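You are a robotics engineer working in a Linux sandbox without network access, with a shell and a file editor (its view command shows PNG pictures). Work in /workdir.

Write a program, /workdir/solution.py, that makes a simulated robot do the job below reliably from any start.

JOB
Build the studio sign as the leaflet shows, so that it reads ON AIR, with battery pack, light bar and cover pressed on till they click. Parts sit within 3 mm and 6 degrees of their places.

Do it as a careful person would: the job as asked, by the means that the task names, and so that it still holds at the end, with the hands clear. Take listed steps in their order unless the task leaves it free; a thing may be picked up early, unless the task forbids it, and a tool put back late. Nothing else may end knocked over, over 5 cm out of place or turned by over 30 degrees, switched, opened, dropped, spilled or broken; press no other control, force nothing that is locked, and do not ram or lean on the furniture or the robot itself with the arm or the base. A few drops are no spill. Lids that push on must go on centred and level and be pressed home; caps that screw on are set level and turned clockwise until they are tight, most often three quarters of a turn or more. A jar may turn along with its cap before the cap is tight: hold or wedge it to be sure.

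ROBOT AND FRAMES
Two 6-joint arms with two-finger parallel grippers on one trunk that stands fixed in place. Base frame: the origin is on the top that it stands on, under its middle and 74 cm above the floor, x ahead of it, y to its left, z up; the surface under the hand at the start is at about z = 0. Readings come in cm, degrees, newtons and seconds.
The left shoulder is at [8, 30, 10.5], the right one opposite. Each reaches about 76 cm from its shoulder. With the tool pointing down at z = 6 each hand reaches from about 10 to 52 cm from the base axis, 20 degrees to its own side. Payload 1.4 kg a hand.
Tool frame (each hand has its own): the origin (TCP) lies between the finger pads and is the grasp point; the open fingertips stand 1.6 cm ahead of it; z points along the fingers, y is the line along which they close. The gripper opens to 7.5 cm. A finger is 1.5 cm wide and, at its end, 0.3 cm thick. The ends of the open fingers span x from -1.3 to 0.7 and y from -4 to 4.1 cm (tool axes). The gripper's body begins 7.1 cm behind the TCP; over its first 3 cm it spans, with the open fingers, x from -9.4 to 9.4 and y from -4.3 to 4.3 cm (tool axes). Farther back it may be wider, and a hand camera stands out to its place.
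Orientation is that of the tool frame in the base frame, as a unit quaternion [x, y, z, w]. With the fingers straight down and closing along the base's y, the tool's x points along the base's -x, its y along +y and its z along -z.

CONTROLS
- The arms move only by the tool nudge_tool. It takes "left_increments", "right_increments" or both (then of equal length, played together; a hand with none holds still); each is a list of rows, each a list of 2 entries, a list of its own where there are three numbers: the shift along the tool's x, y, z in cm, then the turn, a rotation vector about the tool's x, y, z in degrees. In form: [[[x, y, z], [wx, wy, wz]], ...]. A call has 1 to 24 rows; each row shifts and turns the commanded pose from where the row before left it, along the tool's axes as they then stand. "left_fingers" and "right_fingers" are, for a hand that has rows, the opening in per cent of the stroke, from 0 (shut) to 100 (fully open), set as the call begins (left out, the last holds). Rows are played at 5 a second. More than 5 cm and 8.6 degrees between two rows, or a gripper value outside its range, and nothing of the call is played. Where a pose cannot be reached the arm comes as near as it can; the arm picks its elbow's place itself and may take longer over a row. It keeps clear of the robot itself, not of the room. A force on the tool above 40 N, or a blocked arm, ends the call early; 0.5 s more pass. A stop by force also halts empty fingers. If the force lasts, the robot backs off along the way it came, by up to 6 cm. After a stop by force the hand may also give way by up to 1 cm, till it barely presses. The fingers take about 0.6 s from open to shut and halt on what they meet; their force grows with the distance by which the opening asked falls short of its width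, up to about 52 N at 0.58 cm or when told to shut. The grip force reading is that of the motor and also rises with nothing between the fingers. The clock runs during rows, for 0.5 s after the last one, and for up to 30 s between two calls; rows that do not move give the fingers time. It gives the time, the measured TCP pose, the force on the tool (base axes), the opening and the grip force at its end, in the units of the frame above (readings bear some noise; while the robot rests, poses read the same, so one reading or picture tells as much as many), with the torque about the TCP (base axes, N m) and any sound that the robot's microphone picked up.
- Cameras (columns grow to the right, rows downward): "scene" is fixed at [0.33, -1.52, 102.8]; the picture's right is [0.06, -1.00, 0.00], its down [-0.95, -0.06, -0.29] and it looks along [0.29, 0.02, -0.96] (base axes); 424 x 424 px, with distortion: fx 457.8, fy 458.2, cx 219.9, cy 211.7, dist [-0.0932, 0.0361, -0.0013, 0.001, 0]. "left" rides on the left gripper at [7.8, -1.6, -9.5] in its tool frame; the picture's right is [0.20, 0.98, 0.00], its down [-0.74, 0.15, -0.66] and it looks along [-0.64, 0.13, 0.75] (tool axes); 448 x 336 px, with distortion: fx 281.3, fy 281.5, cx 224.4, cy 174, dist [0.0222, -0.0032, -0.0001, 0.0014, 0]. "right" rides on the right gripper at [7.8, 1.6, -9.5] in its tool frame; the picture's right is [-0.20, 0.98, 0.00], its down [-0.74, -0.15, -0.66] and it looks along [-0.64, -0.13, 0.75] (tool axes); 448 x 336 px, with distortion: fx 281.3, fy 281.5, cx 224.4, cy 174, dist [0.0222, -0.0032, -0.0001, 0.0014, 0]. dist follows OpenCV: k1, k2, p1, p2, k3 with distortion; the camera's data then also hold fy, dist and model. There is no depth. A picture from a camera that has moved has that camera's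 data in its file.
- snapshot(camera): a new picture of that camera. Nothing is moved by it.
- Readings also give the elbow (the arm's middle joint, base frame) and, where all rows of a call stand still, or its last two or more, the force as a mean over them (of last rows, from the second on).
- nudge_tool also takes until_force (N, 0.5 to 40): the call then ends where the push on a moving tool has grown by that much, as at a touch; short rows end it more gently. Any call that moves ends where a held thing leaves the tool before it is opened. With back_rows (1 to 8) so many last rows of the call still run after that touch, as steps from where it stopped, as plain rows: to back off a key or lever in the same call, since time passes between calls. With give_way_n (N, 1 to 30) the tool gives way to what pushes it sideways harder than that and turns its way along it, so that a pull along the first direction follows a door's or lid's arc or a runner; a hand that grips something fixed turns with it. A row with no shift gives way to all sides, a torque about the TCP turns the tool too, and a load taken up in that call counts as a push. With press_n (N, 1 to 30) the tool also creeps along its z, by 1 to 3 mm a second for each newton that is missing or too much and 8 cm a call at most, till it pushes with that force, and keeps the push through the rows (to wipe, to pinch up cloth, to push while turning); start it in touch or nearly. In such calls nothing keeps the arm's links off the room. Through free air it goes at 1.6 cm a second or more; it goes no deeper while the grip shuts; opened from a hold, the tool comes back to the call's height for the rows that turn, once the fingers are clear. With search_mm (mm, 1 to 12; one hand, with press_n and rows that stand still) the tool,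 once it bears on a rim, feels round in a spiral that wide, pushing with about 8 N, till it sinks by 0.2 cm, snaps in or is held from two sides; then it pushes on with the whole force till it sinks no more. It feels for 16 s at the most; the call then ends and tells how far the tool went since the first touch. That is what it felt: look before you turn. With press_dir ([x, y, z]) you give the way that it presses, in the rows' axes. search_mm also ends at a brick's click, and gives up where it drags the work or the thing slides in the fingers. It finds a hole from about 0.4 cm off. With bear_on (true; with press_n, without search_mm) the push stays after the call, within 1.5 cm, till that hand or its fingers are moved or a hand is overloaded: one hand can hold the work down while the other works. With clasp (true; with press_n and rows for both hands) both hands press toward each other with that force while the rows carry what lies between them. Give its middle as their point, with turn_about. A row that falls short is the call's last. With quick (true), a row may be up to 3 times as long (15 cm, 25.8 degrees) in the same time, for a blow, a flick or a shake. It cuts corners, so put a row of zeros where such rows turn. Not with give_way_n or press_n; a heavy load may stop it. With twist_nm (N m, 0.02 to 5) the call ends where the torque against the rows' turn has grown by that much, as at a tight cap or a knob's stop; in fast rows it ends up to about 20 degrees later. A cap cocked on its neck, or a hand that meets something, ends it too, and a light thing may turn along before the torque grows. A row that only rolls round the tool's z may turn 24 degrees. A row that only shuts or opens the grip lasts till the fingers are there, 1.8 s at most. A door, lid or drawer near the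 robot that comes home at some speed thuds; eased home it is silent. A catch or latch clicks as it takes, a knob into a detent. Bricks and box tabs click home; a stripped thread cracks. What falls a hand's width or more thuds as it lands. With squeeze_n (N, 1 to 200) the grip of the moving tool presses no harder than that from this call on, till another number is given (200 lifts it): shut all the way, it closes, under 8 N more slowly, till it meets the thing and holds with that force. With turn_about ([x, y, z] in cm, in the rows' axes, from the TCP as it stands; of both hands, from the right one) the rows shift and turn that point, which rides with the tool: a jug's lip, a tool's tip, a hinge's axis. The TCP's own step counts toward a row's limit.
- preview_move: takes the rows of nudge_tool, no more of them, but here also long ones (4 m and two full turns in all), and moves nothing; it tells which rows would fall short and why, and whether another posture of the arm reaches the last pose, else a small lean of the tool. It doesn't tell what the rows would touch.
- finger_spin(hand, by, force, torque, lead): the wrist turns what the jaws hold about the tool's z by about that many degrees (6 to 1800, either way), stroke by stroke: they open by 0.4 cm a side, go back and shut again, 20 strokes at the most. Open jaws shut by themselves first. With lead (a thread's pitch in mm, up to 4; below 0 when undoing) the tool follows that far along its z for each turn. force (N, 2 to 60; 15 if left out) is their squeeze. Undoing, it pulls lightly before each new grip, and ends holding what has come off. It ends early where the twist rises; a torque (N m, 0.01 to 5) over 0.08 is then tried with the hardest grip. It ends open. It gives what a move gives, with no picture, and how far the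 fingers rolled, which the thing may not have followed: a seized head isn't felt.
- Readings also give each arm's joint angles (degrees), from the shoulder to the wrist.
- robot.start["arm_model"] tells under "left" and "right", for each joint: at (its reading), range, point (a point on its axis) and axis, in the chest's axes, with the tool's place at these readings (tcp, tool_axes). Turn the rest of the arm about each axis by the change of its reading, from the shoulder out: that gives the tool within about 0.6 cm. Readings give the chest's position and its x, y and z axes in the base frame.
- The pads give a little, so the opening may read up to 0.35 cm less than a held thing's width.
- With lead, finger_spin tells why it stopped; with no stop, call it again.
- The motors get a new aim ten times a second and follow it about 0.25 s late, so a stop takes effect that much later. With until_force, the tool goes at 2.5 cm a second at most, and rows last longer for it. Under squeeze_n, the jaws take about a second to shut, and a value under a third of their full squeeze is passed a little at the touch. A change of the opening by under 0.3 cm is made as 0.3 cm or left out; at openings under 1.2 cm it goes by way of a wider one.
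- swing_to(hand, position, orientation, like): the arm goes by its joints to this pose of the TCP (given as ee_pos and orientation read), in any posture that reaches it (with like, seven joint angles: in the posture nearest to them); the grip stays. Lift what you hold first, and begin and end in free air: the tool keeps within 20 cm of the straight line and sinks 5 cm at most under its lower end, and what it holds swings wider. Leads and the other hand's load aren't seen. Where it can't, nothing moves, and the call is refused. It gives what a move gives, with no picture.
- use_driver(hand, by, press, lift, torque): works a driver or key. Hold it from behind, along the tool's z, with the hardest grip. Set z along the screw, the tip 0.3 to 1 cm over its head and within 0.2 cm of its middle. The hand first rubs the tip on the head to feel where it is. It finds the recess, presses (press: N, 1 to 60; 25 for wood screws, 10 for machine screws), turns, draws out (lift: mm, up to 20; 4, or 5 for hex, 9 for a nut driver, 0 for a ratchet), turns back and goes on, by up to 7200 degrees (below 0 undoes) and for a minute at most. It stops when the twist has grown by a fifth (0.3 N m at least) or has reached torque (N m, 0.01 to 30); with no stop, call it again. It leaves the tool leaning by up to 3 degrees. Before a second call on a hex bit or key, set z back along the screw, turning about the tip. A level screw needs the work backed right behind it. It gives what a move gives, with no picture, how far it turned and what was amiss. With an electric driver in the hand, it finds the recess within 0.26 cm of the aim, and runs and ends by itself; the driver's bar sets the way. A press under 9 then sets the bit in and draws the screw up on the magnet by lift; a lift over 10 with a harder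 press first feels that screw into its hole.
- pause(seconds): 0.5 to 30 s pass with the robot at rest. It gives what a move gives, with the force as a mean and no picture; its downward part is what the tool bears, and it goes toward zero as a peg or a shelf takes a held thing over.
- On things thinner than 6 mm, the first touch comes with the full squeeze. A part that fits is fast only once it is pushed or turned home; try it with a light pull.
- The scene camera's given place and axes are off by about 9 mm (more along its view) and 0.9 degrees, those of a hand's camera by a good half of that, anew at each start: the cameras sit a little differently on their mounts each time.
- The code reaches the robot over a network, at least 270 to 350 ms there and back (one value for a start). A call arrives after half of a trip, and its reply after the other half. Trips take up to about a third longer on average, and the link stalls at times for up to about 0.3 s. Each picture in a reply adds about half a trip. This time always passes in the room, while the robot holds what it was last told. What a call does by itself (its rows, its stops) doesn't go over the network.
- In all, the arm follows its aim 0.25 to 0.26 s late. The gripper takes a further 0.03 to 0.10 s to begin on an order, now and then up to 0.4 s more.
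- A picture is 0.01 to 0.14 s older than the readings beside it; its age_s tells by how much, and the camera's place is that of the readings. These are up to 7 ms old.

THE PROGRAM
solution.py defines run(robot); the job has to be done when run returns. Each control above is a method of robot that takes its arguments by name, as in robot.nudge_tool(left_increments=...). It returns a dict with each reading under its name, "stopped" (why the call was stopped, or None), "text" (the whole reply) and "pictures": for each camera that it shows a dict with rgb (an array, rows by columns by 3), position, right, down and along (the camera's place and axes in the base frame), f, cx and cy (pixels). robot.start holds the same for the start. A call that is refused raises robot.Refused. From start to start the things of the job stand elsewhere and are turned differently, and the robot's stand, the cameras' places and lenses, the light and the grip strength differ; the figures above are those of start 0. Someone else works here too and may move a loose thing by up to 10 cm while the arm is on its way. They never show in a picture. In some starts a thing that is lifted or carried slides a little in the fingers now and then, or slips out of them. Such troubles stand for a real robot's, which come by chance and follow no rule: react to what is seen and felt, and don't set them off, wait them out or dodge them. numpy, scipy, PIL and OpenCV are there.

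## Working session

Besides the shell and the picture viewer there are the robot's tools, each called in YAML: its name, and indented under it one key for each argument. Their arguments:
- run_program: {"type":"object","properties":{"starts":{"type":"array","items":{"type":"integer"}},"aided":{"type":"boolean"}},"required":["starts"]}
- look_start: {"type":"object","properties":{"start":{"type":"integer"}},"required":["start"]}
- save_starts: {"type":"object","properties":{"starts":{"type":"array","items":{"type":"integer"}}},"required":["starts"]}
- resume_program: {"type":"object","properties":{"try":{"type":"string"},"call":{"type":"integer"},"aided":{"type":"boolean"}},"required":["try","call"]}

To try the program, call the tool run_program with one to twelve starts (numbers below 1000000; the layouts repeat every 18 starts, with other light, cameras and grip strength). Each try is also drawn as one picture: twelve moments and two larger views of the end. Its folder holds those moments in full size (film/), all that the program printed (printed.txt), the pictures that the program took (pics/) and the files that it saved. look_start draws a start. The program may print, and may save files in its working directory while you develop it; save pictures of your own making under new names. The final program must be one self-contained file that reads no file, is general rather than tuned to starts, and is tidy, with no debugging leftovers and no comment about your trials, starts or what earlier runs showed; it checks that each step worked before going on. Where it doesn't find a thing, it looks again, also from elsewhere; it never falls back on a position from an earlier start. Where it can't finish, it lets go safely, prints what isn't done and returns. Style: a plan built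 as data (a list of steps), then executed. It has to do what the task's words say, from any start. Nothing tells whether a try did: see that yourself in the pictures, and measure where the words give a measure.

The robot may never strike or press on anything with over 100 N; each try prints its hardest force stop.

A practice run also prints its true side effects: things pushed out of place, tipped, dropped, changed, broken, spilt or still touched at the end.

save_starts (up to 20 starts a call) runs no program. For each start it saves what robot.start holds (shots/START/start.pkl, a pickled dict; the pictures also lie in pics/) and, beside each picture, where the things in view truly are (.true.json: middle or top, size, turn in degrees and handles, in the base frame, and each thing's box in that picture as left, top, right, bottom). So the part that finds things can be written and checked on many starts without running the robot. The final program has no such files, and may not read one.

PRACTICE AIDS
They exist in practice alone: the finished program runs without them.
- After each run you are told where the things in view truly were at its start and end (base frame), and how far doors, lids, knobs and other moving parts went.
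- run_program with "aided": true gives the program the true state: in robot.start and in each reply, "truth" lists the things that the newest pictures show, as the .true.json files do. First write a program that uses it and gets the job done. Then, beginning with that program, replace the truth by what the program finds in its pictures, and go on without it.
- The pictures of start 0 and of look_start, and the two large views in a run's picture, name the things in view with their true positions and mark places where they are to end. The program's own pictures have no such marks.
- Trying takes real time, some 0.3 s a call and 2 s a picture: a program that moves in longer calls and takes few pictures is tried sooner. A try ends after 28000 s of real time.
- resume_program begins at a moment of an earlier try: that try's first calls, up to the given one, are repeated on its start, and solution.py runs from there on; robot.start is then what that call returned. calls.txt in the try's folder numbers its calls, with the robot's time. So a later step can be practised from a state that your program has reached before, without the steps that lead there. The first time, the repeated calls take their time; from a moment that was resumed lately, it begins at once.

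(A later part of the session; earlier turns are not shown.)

View /workdir/v/s0.png

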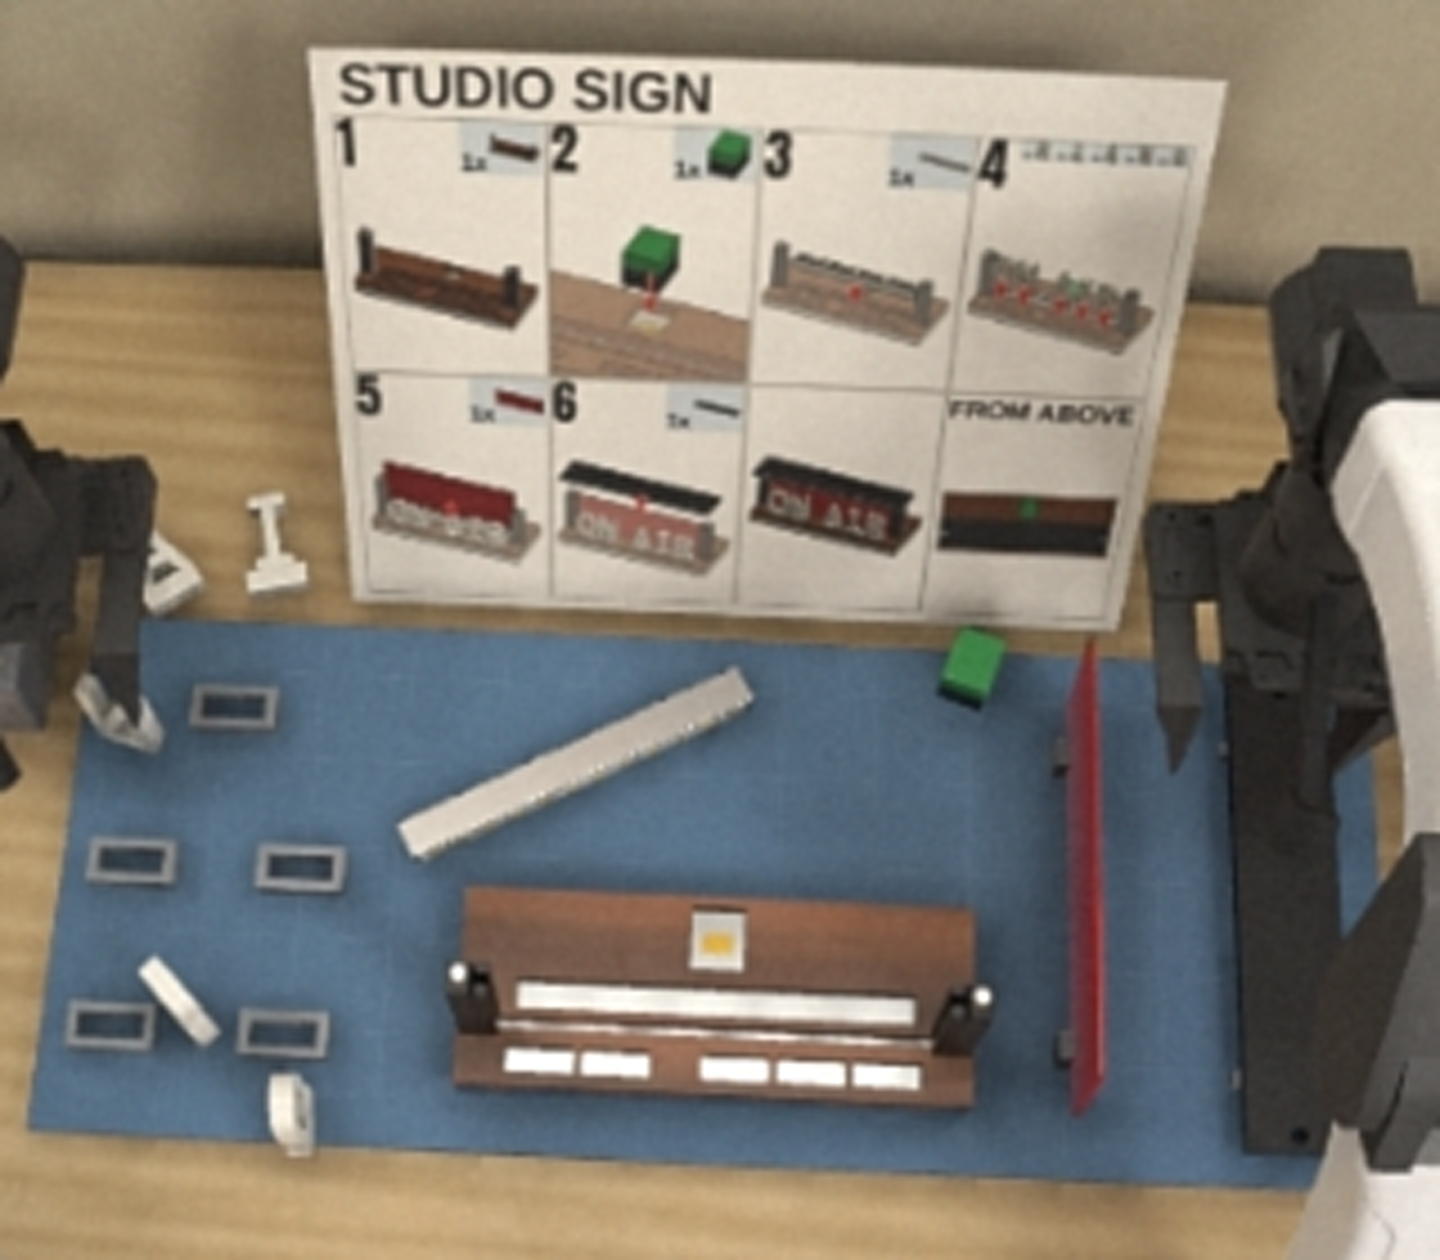

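View /workdir/v/sc0.png

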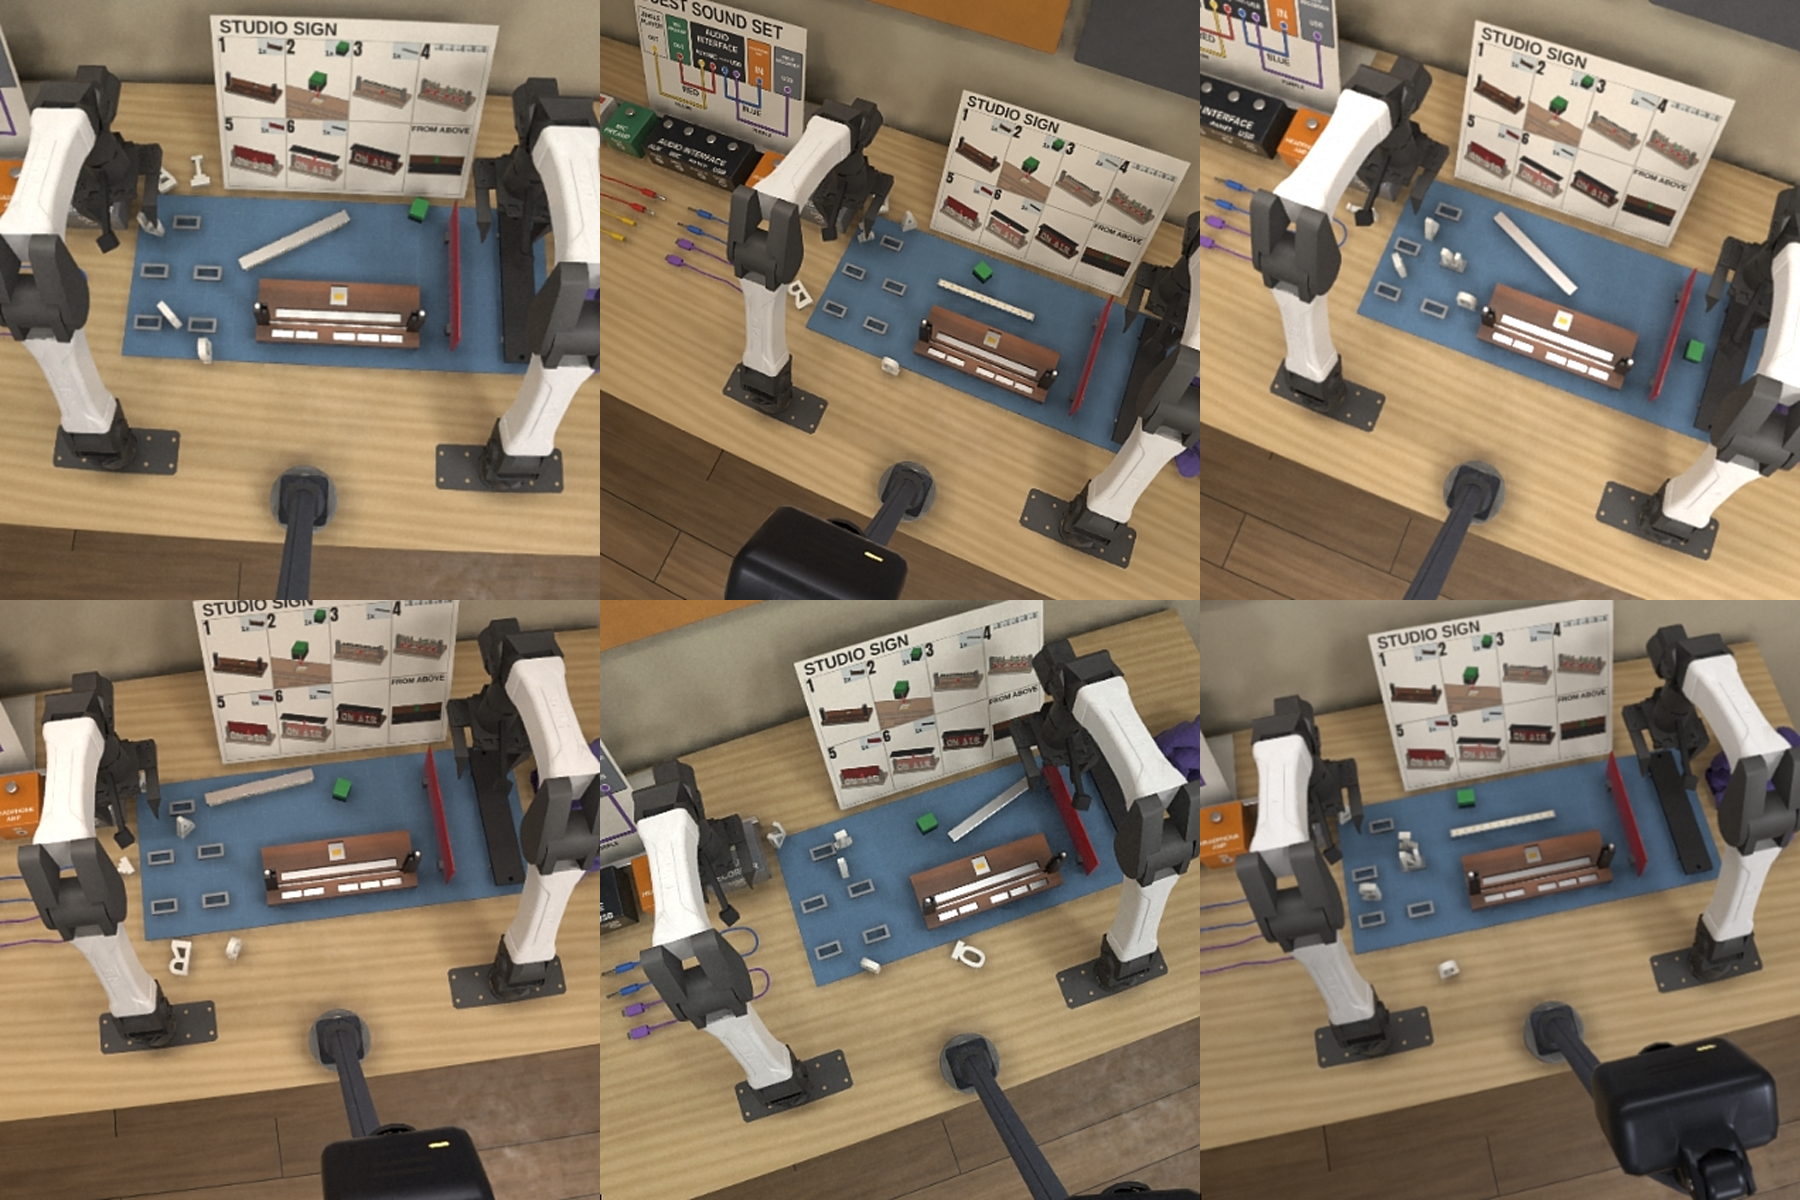

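View /workdir/v/sc1.png

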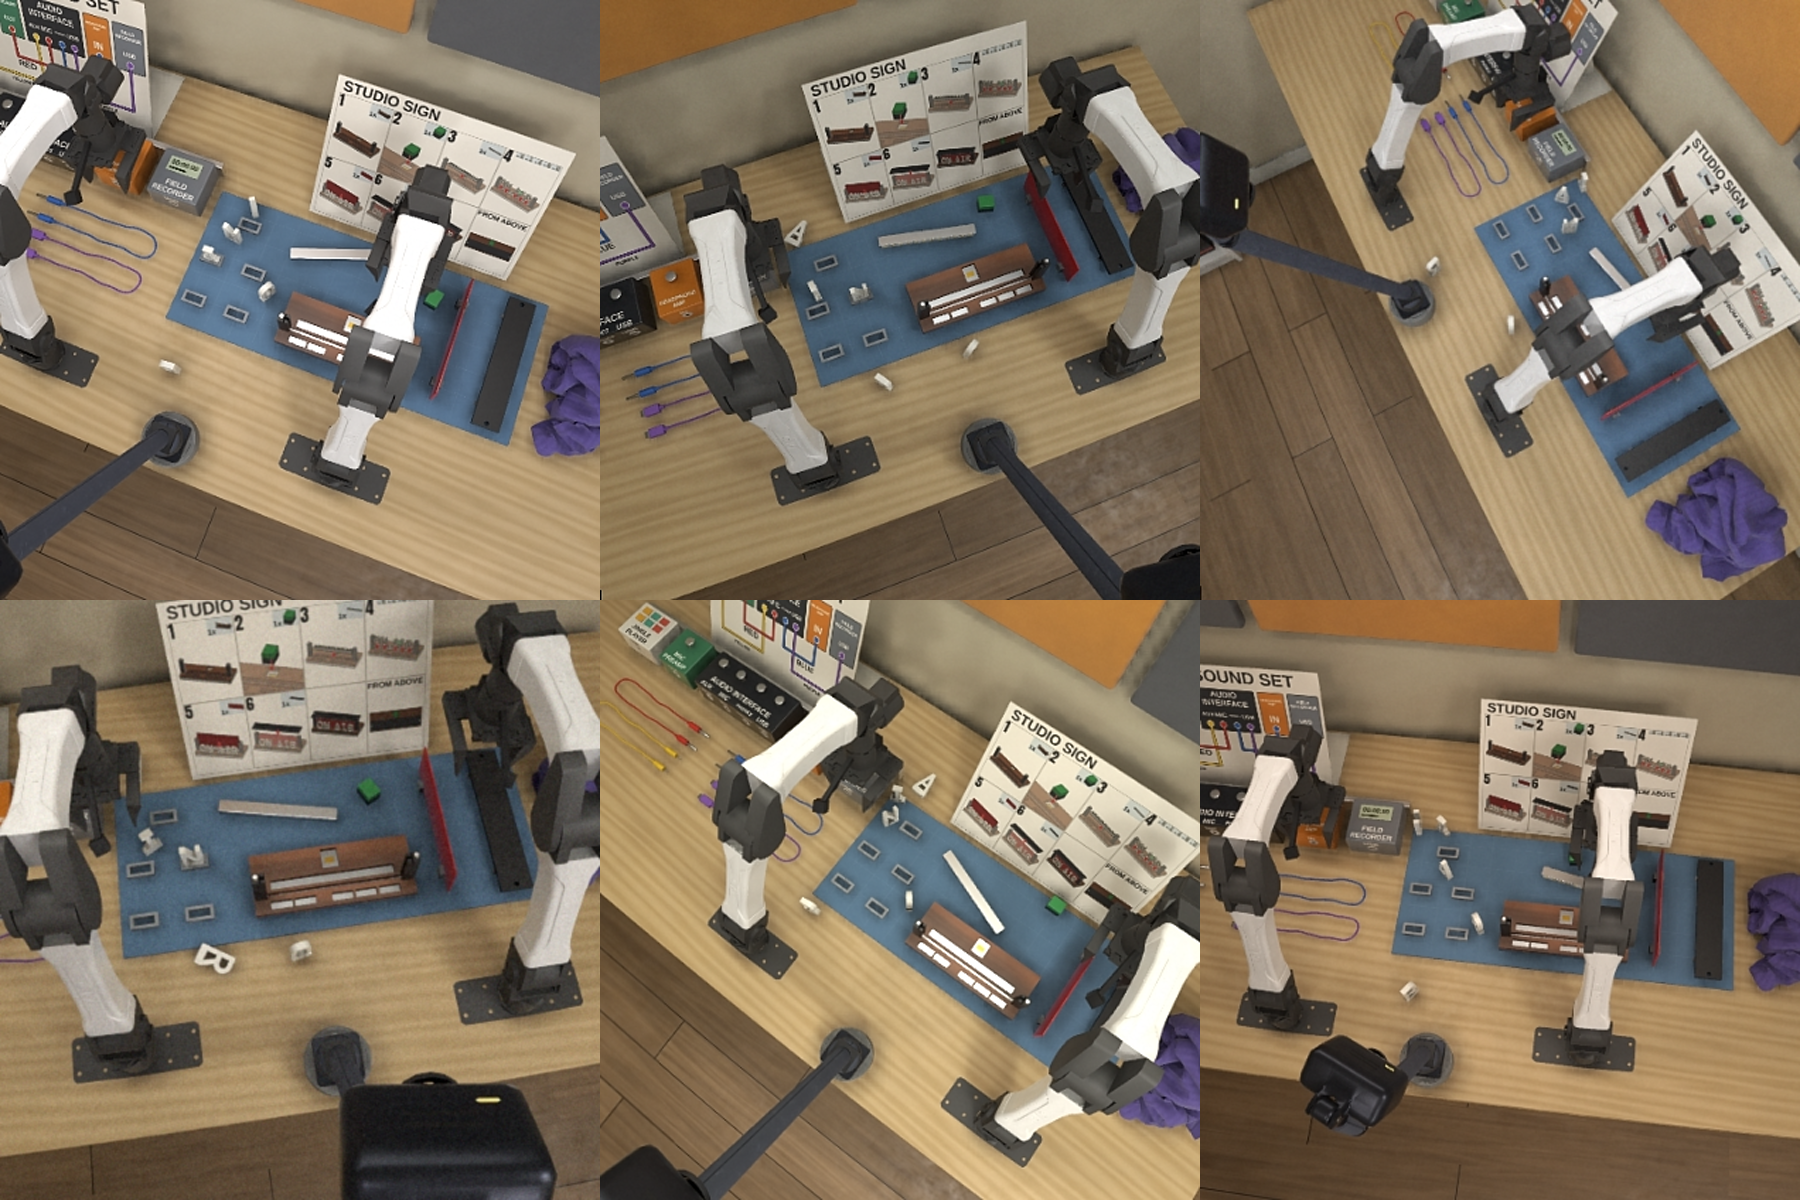

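View /workdir/v/sc2.png

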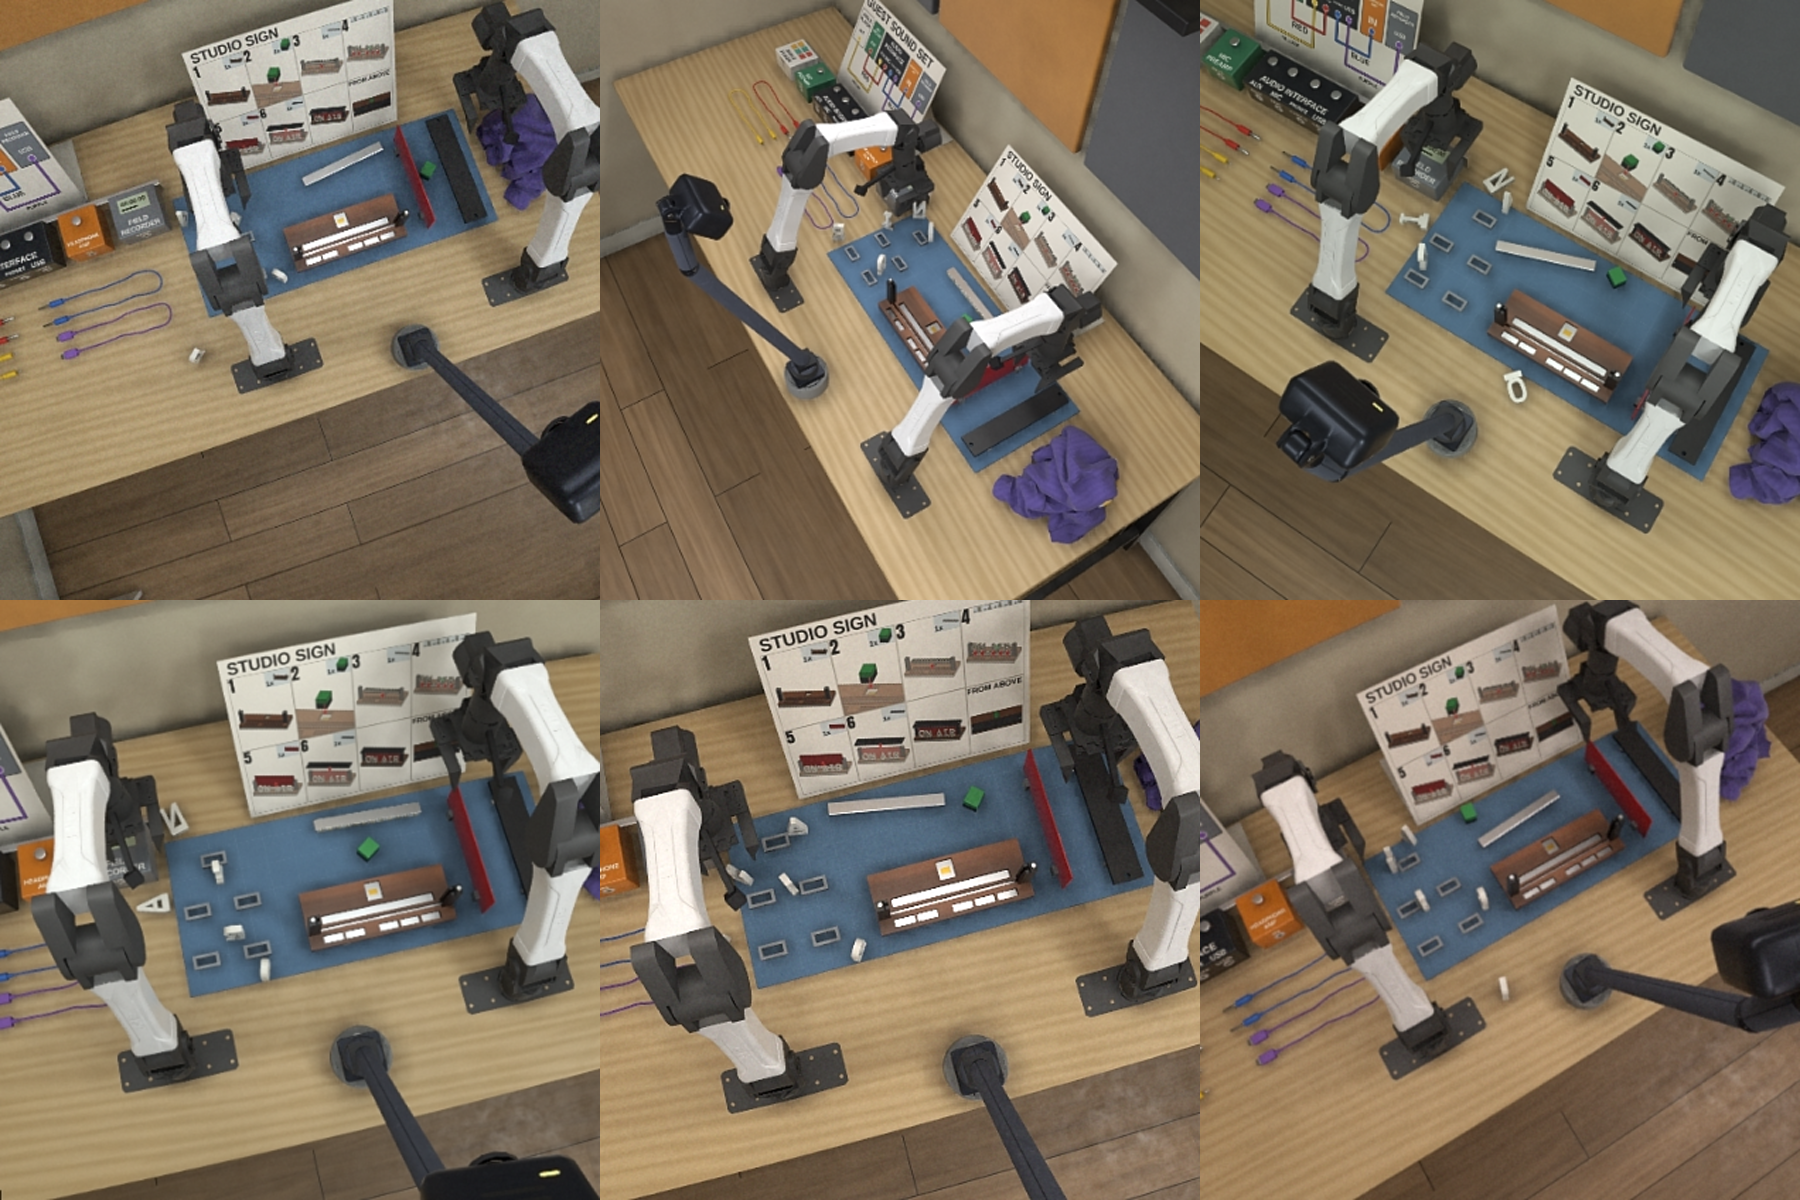

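```bash
cd /workdir; python3 -c "
import json,collections
T=collections.defaultdict(list)
for i in range(18):
    seen={}
    for c in ['scene','left','right']:
        for t in json.load(open(f'shots/{i}/pics/000_{c}.true.json'))['things']:
            seen[t['name']]=t
    for n,t in seen.items(): T[n].append((i,t))
for n,l in T.items():
    print(n,len(l),l[0][1].get('size'))
    prev=None
    for i,t in l:
        s=(t['centre'],t.get('yaw'),t.get('tilt'))
        if s!=prev and ('lead' not in n and 'shirt' not in n): print('  ',i,*s)
        prev=s
"
```

```text
o-shaped letter 18 [3.3, 1.2, 5.8]
   0 [22.0, 16.8, 3.5] -174.0 0
   1 [19.6, 11.8, 2.9] 88.0 0
   2 [29.3, 12.8, 3.5] 90.0 0
   3 [17.4, 15.5, 2.9] 151.0 0
   4 [17.5, -6.5, 0.6] 136.0 91
   5 [14.3, 15.2, 2.9] -79.0 0
   6 [32.4, -6.3, 3.5] 153.0 0
   7 [18.0, -3.5, 2.9] -59.0 0
   8 [17.2, -15.0, 2.9] 64.0 0
   9 [17.5, 2.9, 2.9] 101.0 0
   10 [31.3, 8.3, 3.5] 38.0 0
   11 [28.6, -6.1, 3.5] -147.0 0
   12 [24.5, 23.0, 3.5] 42.0 0
   13 [30.6, 18.7, 3.5] 38.0 0
   14 [13.3, -6.1, 0.9] -42.0 94
   15 [17.5, 12.3, 3.5] -15.0 0
   16 [22.7, 13.2, 3.5] 149.0 0
   17 [24.2, 8.6, 3.5] -9.0 0
n-shaped letter 18 [3.3, 1.2, 5.8]
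   0 [42.9, 28.0, 3.5] 75.0 0
   1 [53.6, 29.2, 0.6] 114.0 91
   2 [35.5, 18.0, 3.5] -90.0 0
   3 [49.3, 29.2, 3.5] 85.0 0
   4 [49.5, 19.6, 3.5] -39.0 0
   5 [35.5, 18.0, 3.5] -90.0 0
   6 [41.0, 4.5, 3.5] -99.0 0
   7 [35.5, 13.0, 3.5] -90.0 0
   8 [40.6, -0.8, 3.5] 158.0 0
   9 [35.5, 18.0, 3.5] -90.0 0
   10 [43.7, 22.3, 3.5] -25.0 0
   11 [49.8, 9.7, 3.5] 9.0 0
   12 [53.4, 33.4, 0.6] -76.0 91
   13 [48.3, 29.3, 3.5] 148.0 0
   14 [48.6, 19.8, 0.6] -113.0 91
   15 [49.1, 23.4, 0.6] 106.0 91
   16 [39.7, 29.3, 3.5] -129.0 0
   17 [40.7, 20.4, 3.5] 167.0 0
a-shaped letter 18 [3.3, 1.2, 5.8]
   0 [53.6, 28.2, 0.6] 126.0 91
   1 [49.7, 20.8, 3.5] 132.0 0
   2 [39.9, 23.9, 3.5] 177.0 0
   3 [40.1, 22.1, 3.5] 131.0 0
   4 [40.1, 9.8, 3.5] 175.0 0
   5 [48.0, 28.9, 3.5] -61.0 0
   6 [48.2, 3.0, 3.5] 33.0 0
   7 [53.2, 21.0, 0.6] -137.0 91
   8 [43.4, 7.2, 3.5] 135.0 0
   9 [55.4, 26.5, 1.1] -3.0 106
   10 [55.5, 21.5, 0.6] 84.0 91
   11 [39.9, 2.3, 3.5] 45.0 0
   12 [44.3, 39.5, 3.5] 162.0 0
   13 [47.2, 21.7, 3.5] 59.0 0
   14 [44.5, 15.2, 3.5] -167.0 0
   15 [33.5, 29.7, 0.6] 180.0 91
   16 [45.6, 18.4, 3.5] 81.0 0
   17 [44.2, 15.0, 3.5] 25.0 0
i-shaped letter 18 [3.3, 1.2, 5.8]
   0 [54.7, 21.6, 0.6] 104.0 91
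   1 [43.8, 28.1, 3.5] 130.0 0
   2 [39.0, 37.7, 1.4] -88.0 98
   3 [33.9, 35.2, 0.6] -154.0 91
   4 [44.8, 8.4, 3.5] -85.0 0
   5 [39.2, 18.2, 3.5] 77.0 0
   6 [35.5, 7.0, 3.5] -90.0 0
   7 [39.1, 21.2, 3.5] 7.0 0
   8 [49.6, 7.9, 3.5] 78.0 0
   9 [39.3, 24.8, 3.5] -62.0 0
   10 [48.7, 24.2, 3.5] -68.0 0
   11 [49.7, 4.3, 3.5] -128.0 0
   12 [39.7, 28.5, 3.5] -40.0 0
   13 [39.2, 30.3, 3.5] -55.0 0
   14 [32.0, 29.7, 0.6] 23.0 91
   15 [36.4, 17.0, 3.5] -3.0 0
   16 [36.3, 21.8, 3.5] 25.0 0
   17 [30.0, 19.0, 3.5] 2.0 0
r-shaped letter 17 [3.3, 1.2, 5.8]
   0 [27.3, 23.0, 3.5] -134.0 0
   1 [26.6, 35.2, 0.6] 146.0 91
   2 [31.4, 26.5, 3.5] 41.0 0
   3 [17.3, 25.1, 0.6] 77.0 91
   4 [21.2, 10.7, 3.5] 46.0 0
   5 [30.9, 26.3, 3.5] 77.0 0
   6 [12.3, 5.6, 2.9] 94.0 0
   7 [17.6, 14.2, 2.9] -144.0 0
   8 [8.0, 5.3, 2.9] -160.0 0
   9 [18.5, 16.4, 0.9] 147.0 94
   10 [18.4, 23.8, 2.9] -83.0 0
   11 [13.1, 5.4, 2.9] -36.0 0
   12 [13.7, 45.8, 2.9] 130.0 0
   13 [26.1, 33.9, 2.9] 144.0 0
   14 [25.3, 22.8, 3.5] -153.0 0
   15 [24.8, 16.3, 3.5] 82.0 0
   17 [6.7, 14.0, 2.9] 161.0 0
red panel 18 [22.7, 0.4, 8.5]
   0 [35.5, -22.3, 4.9] 0.0 3
   4 [35.5, -32.3, 4.9] 0.0 3
   5 [35.5, -22.3, 4.9] 0.0 3
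   6 [35.5, -42.3, 4.9] 0.0 3
   7 [35.5, -27.3, 4.9] 0.0 3
   8 [35.5, -42.3, 4.9] 0.0 3
   9 [35.5, -22.3, 4.9] 0.0 3
   10 [35.5, -27.3, 4.9] 0.0 3
   11 [35.5, -42.3, 4.9] 0.0 3
   12 [35.5, -12.3, 4.9] 0.0 3
   13 [35.5, -22.3, 4.9] 0.0 3
   14 [30.5, -27.3, 4.9] 0.0 3
   16 [35.5, -22.3, 4.9] 0.0 3
   17 [30.5, -27.3, 4.9] 0.0 3
light bar 18 [20.0, 1.4, 2.2]
   0 [42.0, 3.8, 1.3] -61.0 90
   1 [39.5, 0.0, 1.7] -90.0 0
   2 [42.3, 4.9, 1.3] 63.0 90
   3 [46.5, 8.1, 1.3] -83.0 90
   4 [42.3, -20.3, 1.3] 108.0 90
   5 [39.5, 0.0, 1.7] -90.0 0
   6 [45.1, -16.9, 1.3] 110.0 90
   7 [43.1, -3.9, 1.3] -102.0 90
   8 [44.4, -17.8, 1.3] 100.0 90
   9 [42.6, 3.1, 1.3] 77.0 90
   10 [41.1, -1.0, 1.3] 69.0 90
   11 [40.4, -27.9, 1.3] -101.0 90
   12 [44.8, 1.1, 1.3] 98.0 90
   13 [45.6, -0.5, 1.3] -90.0 90
   14 [38.8, 2.8, 1.3] 109.0 90
   15 [41.5, -11.7, 1.3] -92.0 90
   16 [46.1, 2.6, 1.3] 81.0 90
   17 [36.3, -7.1, 1.3] 96.0 90
battery pack 17 [2.6, 3.2, 2.8]
   0 [48.2, -17.0, 2.0] -110.0 0
   1 [45.1, 2.6, 2.0] 155.0 0
   2 [34.9, -27.1, 2.0] 91.0 0
   3 [43.7, -6.6, 2.0] -116.0 0
   4 [43.1, -7.5, 2.0] 10.0 0
   5 [46.3, 5.8, 2.0] 175.0 0
   6 [42.7, -36.9, 2.0] 78.0 0
   7 [45.5, -17.8, 2.0] 166.0 0
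   8 [46.6, -31.4, 2.0] -8.0 0
   9 [43.6, -12.7, 2.0] -64.0 0
   10 [48.7, -16.6, 2.0] -1.0 0
   11 [46.3, -24.7, 2.0] -81.0 0
   12 [36.9, -16.8, 2.0] -138.0 0
   14 [42.0, -11.5, 2.0] 146.0 0
   15 [35.0, -10.1, 2.0] -145.0 0
   16 [43.1, -12.1, 2.0] -132.0 0
   17 [42.5, 1.6, 2.0] -99.0 0
sign cover 18 [26.0, 5.4, 0.9]
   0 [35.5, -33.5, 1.9] 0.0 0
   4 [35.5, -43.5, 1.9] 0.0 0
   5 [35.5, -33.5, 1.9] 0.0 0
   6 [35.5, -53.5, 1.9] 0.0 0
   7 [35.5, -38.5, 1.9] 0.0 0
   8 [35.5, -53.5, 1.9] 0.0 0
   9 [35.5, -33.5, 1.9] 0.0 0
   10 [35.5, -38.5, 1.9] 0.0 0
   11 [35.5, -53.5, 1.9] 0.0 0
   12 [35.5, -23.5, 1.9] 0.0 0
   13 [35.5, -33.5, 1.9] 0.0 0
   14 [30.5, -38.5, 1.9] 0.0 0
   16 [35.5, -33.5, 1.9] 0.0 0
   17 [30.5, -38.5, 1.9] 0.0 0
field recorder 18 [11.0, 10.0, 6.1]
   0 [48.0, 38.5, 3.1] -90.0 0
   4 [48.0, 28.5, 3.1] -90.0 0
   5 [48.0, 38.5, 3.1] -90.0 0
   6 [48.0, 18.5, 3.1] -90.0 0
   7 [48.0, 33.5, 3.1] -90.0 0
   8 [48.0, 18.5, 3.1] -90.0 0
   9 [48.0, 38.5, 3.1] -90.0 0
   10 [48.0, 33.5, 3.1] -90.0 0
   11 [48.0, 18.5, 3.1] -90.0 0
   12 [48.0, 48.5, 3.1] -90.0 0
   13 [48.0, 38.5, 3.1] -90.0 0
   14 [43.0, 33.5, 3.1] -90.0 0
   16 [48.0, 38.5, 3.1] -90.0 0
   17 [43.0, 33.5, 3.1] -90.0 0
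purple t-shirt 11 None
blue lead 18 None
headphone amp 18 [9.0, 10.0, 7.4]
   0 [48.0, 51.5, 3.7] -90.0 0
   4 [48.0, 41.5, 3.7] -90.0 0
   5 [48.0, 51.5, 3.7] -90.0 0
   6 [48.0, 31.5, 3.7] -90.0 0
   7 [48.0, 46.5, 3.7] -90.0 0
   8 [48.0, 31.5, 3.7] -90.0 0
   9 [48.0, 51.5, 3.7] -90.0 0
   10 [48.0, 46.5, 3.7] -90.0 0
   11 [48.0, 31.5, 3.7] -90.0 0
   12 [48.0, 61.5, 3.7] -90.0 0
   13 [48.0, 51.5, 3.7] -90.0 0
   14 [43.0, 46.5, 3.7] -90.0 0
   16 [48.0, 51.5, 3.7] -90.0 0
   17 [43.0, 46.5, 3.7] -90.0 0
blue work board 18 [70.0, 29.0, 2.6]
   0 [35.5, -4.0, 1.3] -90.0 0
   4 [35.5, -14.0, 1.3] -90.0 0
   5 [35.5, -4.0, 1.3] -90.0 0
   6 [35.5, -24.0, 1.3] -90.0 0
   7 [35.5, -9.0, 1.3] -90.0 0
   8 [35.5, -24.0, 1.3] -90.0 0
   9 [35.5, -4.0, 1.3] -90.0 0
   10 [35.5, -9.0, 1.3] -90.0 0
   11 [35.5, -24.0, 1.3] -90.0 0
   12 [35.5, 6.0, 1.3] -90.0 0
   13 [35.5, -4.0, 1.3] -90.0 0
   14 [30.5, -9.0, 1.3] -90.0 0
   16 [35.5, -4.0, 1.3] -90.0 0
   17 [30.5, -9.0, 1.3] -90.0 0
sign plinth 18 [26.0, 10.3, 11.0]
   0 [29.1, -4.0, 6.1] -90.0 0
   4 [29.1, -14.0, 6.1] -90.0 0
   5 [29.1, -4.0, 6.1] -90.0 0
   6 [29.1, -24.0, 6.1] -90.0 0
   7 [29.1, -9.0, 6.1] -90.0 0
   8 [29.1, -24.0, 6.1] -90.0 0
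   9 [29.1, -4.0, 6.1] -90.0 0
   10 [29.1, -9.0, 6.1] -90.0 0
   11 [29.1, -24.0, 6.1] -90.0 0
   12 [29.1, 6.0, 6.1] -90.0 0
   13 [29.1, -4.0, 6.1] -90.0 0
   14 [24.1, -9.0, 6.1] -90.0 0
   16 [29.1, -4.0, 6.1] -90.0 0
   17 [24.1, -9.0, 6.1] -90.0 0
studio sign leaflet 8 [42.0, 19.3, 26.5]
   0 [61.2, -4.2, 13.3] -90.0 0
   4 [61.2, -14.1, 13.3] -90.0 0
   12 [61.0, 6.0, 13.3] -90.0 0
   13 [61.4, -1.5, 13.3] -91.0 0
   14 [56.0, -9.0, 13.3] -90.0 0
   15 [56.3, -11.5, 13.3] -89.0 0
   16 [61.0, -4.0, 13.3] -90.0 0
   17 [56.0, -9.0, 13.3] -90.0 0
purple lead 16 None
blue plug 3 [1.4, 1.4, 7.0]
   6 [35.6, 44.5, 0.7] 0.0 90
```

```bash
cd /workdir; cat > /tmp/k.py <<'E'
import pickle,numpy as np
from scipy.spatial.transform import Rotation as Ro
np.set_printoptions(precision=3,suppress=True)
for s in [0,1,6]:
  d=pickle.load(open(f'shots/{s}/start.pkl','rb'))
  for h in ['left','right']:
    m=d['arm_model'][h]
    P=np.array(m['point'])+[0,0,10.5];A=np.array(m['axis']);q=np.array(m['at'])
    T=np.eye(4)
    ref=np.array([0,0,0,90,90,90,0.])
    out=[]
    for i in range(7):
        if i==2: continue
        out.append((T[:3,:3]@P[i]+T[:3,3],T[:3,:3]@A[i]))
        R=Ro.from_rotvec(A[i]/np.linalg.norm(A[i])*np.radians(ref[i]-q[i])).as_matrix()
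        M=np.eye(4);M[:3,:3]=R;M[:3,3]=P[i]-R@P[i]
        T=T@M
    print(s,h,m['range'])
    for o in out: print(o)
    print(T[:3,:3]@(np.array(m['tcp'])+[0,0,10.5])+T[:3,3], (T[:3,:3]@np.array(m['tool_axes']).T).T.ravel())
for s in range(18):
  d=pickle.load(open(f'shots/{s}/start.pkl','rb'))
  p=d['pictures']
  print(s,p['scene']['position'],p['scene']['f'],p['left']['f'],p['left']['cx'],p['left']['cy'],p['left']['dist'],p['right']['f'],d['left_ee_pos'],d['right_ee_pos'])
E
python3 /tmp/k.py; python3 -m pip list 2>/dev/null | head -40; which gcc g++ cc; free -g
```

```text
0 left [[-148.0, 173.0], [-88.0, 118.0], [0.0, 0.0], [2.0, 175.0], [-88.0, 88.0], [2.0, 178.0], [-118.0, 118.0]]
(array([ 6.  , 30.  ,  6.41]), array([ 0.,  0., -1.]))
(array([ 8.   , 29.994, 10.5  ]), array([-0.,  1.,  0.]))
(array([ 7.995, 30.001, 36.903]), array([-0.,  1.,  0.]))
(array([32.496, 29.999, 42.904]), array([-0.,  1.,  0.]))
(array([36.452, 29.997, 35.504]), array([ 1.,  0., -0.]))
(array([32.497, 30.004, 31.973]), array([0., 0., 1.]))
[28.102 30.003 18.866] [-1.  0.  0.  0.  1. -0. -0. -0. -1.]
0 right [[-148.0, 173.0], [-88.0, 118.0], [0.0, 0.0], [2.0, 175.0], [-88.0, 88.0], [2.0, 178.0], [-118.0, 118.0]]
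(array([  6.  , -30.  ,   6.41]), array([0., 0., 1.]))
(array([  8.   , -29.997,  10.5  ]), array([-0.,  1.,  0.]))
(array([  7.998, -29.996,  36.905]), array([-0.,  1., -0.]))
(array([ 32.499, -30.002,  42.906]), array([-0.,  1.,  0.]))
(array([ 36.445, -30.004,  35.502]), array([-1., -0.,  0.]))
(array([ 32.493, -29.996,  31.973]), array([-0.,  0., -1.]))
[ 28.1   -30.001  18.872] [-1. -0.  0. -0.  1.  0. -0.  0. -1.]
1 left [[-148.0, 173.0], [-88.0, 118.0], [0.0, 0.0], [2.0, 175.0], [-88.0, 88.0], [2.0, 178.0], [-118.0, 118.0]]
(array([ 6.  , 30.  ,  6.41]), array([ 0.,  0., -1.]))
(array([ 8.   , 29.999, 10.5  ]), array([0., 1., 0.]))
(array([ 7.996, 29.997, 36.899]), array([0., 1., 0.]))
(array([32.492, 29.999, 42.909]), array([0., 1., 0.]))
(array([36.444, 29.996, 35.506]), array([ 1., -0.,  0.]))
(array([32.5  , 29.996, 31.979]), array([-0., -0.,  1.]))
[28.099 29.999 18.876] [-1.  0. -0.  0.  1.  0.  0.  0. -1.]
1 right [[-148.0, 173.0], [-88.0, 118.0], [0.0, 0.0], [2.0, 175.0], [-88.0, 88.0], [2.0, 178.0], [-118.0, 118.0]]
(array([  6.  , -30.  ,   6.41]), array([0., 0., 1.]))
(array([  8.   , -30.002,  10.5  ]), array([0., 1., 0.]))
(array([  7.996, -29.996,  36.902]), array([ 0.,  1., -0.]))
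(array([ 32.499, -29.998,  42.908]), array([ 0.,  1., -0.]))
(array([ 36.449, -29.999,  35.506]), array([-1.,  0.,  0.]))
(array([ 32.499, -29.996,  31.976]), array([-0., -0., -1.]))
[ 28.093 -29.996  18.873] [-1.  0. -0.  0.  1.  0. -0. -0. -1.]
6 left [[-148.0, 173.0], [-88.0, 118.0], [0.0, 0.0], [2.0, 175.0], [-88.0, 88.0], [2.0, 178.0], [-118.0, 118.0]]
(array([ 6.  , 30.  ,  6.41]), array([ 0.,  0., -1.]))
(array([ 8.   , 30.001, 10.5  ]), array([0., 1., 0.]))
(array([ 8.001, 29.998, 36.908]), array([ 0.,  1., -0.]))
(array([32.494, 29.992, 42.907]), array([ 0.,  1., -0.]))
(array([36.447, 30.003, 35.501]), array([ 1., -0.,  0.]))
(array([32.497, 30.003, 31.976]), array([-0.,  0.,  1.]))
[28.095 29.998 18.874] [-1.  0. -0.  0.  1. -0.  0. -0. -1.]
6 right [[-148.0, 173.0], [-88.0, 118.0], [0.0, 0.0], [2.0, 175.0], [-88.0, 88.0], [2.0, 178.0], [-118.0, 118.0]]
(array([  6.  , -30.  ,   6.41]), array([0., 0., 1.]))
(array([  8.   , -29.997,  10.5  ]), array([0., 1., 0.]))
(array([  7.992, -29.994,  36.902]), array([ 0.,  1., -0.]))
(array([ 32.497, -30.   ,  42.901]), array([ 0.,  1., -0.]))
(array([ 36.453, -30.002,  35.502]), array([-1.,  0., -0.]))
(array([ 32.497, -30.001,  31.979]), array([ 0.,  0., -1.]))
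[ 28.102 -29.996  18.877] [-1.  0. -0. -0.  1.  0.  0.  0. -1.]
0 [  0.33  -1.52 102.8 ] 457.8 281.3 224.4 174.0 [ 0.022 -0.003 -0.     0.001  0.   ] 281.3 [39.8, 29.29, 11.23] [39.83, -29.4, 12.15]
1 [ -5.16  -3.56 102.79] 400.0 281.3 224.4 174.0 [ 0.022 -0.003 -0.     0.001  0.   ] 281.3 [39.91, 29.32, 10.65] [39.74, -29.36, 12.18]
2 [  5.93  -4.49 106.88] 439.0 281.3 224.4 174.0 [ 0.022 -0.003 -0.     0.001  0.   ] 281.3 [39.76, 29.33, 11.35] [39.78, -29.36, 12.16]
3 [ -1.83   3.16 108.15] 450.9 281.3 224.4 174.0 [ 0.022 -0.003 -0.     0.001  0.   ] 281.3 [39.69, 29.25, 11.3] [39.78, -29.4, 12.13]
4 [  6.11   8.13 108.14] 428.2 281.3 224.4 174.0 [ 0.022 -0.003 -0.     0.001  0.   ] 281.3 [39.79, 29.41, 10.91] [39.81, -29.36, 12.11]
5 [ -9.77  10.22 104.28] 426.0 281.3 224.4 174.0 [ 0.022 -0.003 -0.     0.001  0.   ] 281.3 [39.7, 29.35, 11.5] [39.81, -29.44, 12.28]
6 [  5.99 -27.61 115.46] 432.4 281.3 224.4 174.0 [ 0.022 -0.003 -0.     0.001  0.   ] 281.3 [39.71, 29.32, 11.33] [39.84, -29.42, 12.18]
7 [  4.39  13.03 104.16] 369.2 281.3 224.4 174.0 [ 0.022 -0.003 -0.     0.001  0.   ] 281.3 [39.87, 29.38, 11.35] [39.78, -29.41, 12.23]
8 [  2.93 -43.14 113.22] 366.9 281.3 224.4 174.0 [ 0.022 -0.003 -0.     0.001  0.   ] 281.3 [39.74, 29.29, 10.82] [39.81, -29.44, 12.11]
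9 [ -8.14   4.9  102.7 ] 467.5 281.3 224.4 174.0 [ 0.022 -0.003 -0.     0.001  0.   ] 281.3 [39.73, 29.32, 11.36] [39.83, -29.39, 12.21]
10 [  9.45  -6.94 106.17] 365.2 281.3 224.4 174.0 [ 0.022 -0.003 -0.     0.001  0.   ] 281.3 [39.74, 29.29, 11.24] [39.85, -29.37, 12.11]
11 [-21.12 -19.91 145.71] 525.6 281.3 224.4 174.0 [ 0.022 -0.003 -0.     0.001  0.   ] 281.3 [39.73, 29.32, 11.25] [39.87, -29.44, 12.11]
12 [  6.43  21.58 111.  ] 355.5 281.3 224.4 174.0 [ 0.022 -0.003 -0.     0.001  0.   ] 281.3 [39.76, 29.32, 11.45] [39.82, -29.52, 12.19]
13 [-23.31 -81.76 152.87] 525.6 281.3 224.4 174.0 [ 0.022 -0.003 -0.     0.001  0.   ] 281.3 [39.77, 29.28, 11.27] [39.82, -29.38, 12.14]
14 [-14.28 -22.18 137.45] 525.6 281.3 224.4 174.0 [ 0.022 -0.003 -0.     0.001  0.   ] 281.3 [39.88, 29.38, 11.2] [39.76, -29.36, 12.08]
15 [ -0.58   9.72 104.19] 424.4 281.3 224.4 174.0 [ 0.022 -0.003 -0.     0.001  0.   ] 281.3 [39.82, 29.33, 11.28] [39.81, -29.36, 12.07]
16 [  5.67   8.08 107.68] 466.4 281.3 224.4 174.0 [ 0.022 -0.003 -0.     0.001  0.   ] 281.3 [39.68, 29.22, 11.35] [39.82, -29.38, 12.17]
17 [-10.21  22.   104.47] 391.5 281.3 224.4 174.0 [ 0.022 -0.003 -0.     0.001  0.   ] 281.3 [39.86, 29.32, 11.25] [39.8, -29.32, 12.05]
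               total        used        free      shared  buff/cache   available
Mem:               3           0           3           0           0           3
Swap:              0           0           0which: no gcc in (/usr/local/sbin:/usr/local/bin:/usr/sbin:/usr/bin:/sbin:/bin)
which: no g++ in (/usr/local/sbin:/usr/local/bin:/usr/sbin:/usr/bin:/sbin:/bin)
which: no cc in (/usr/local/sbin:/usr/local/bin:/usr/sbin:/usr/bin:/sbin:/bin)
```

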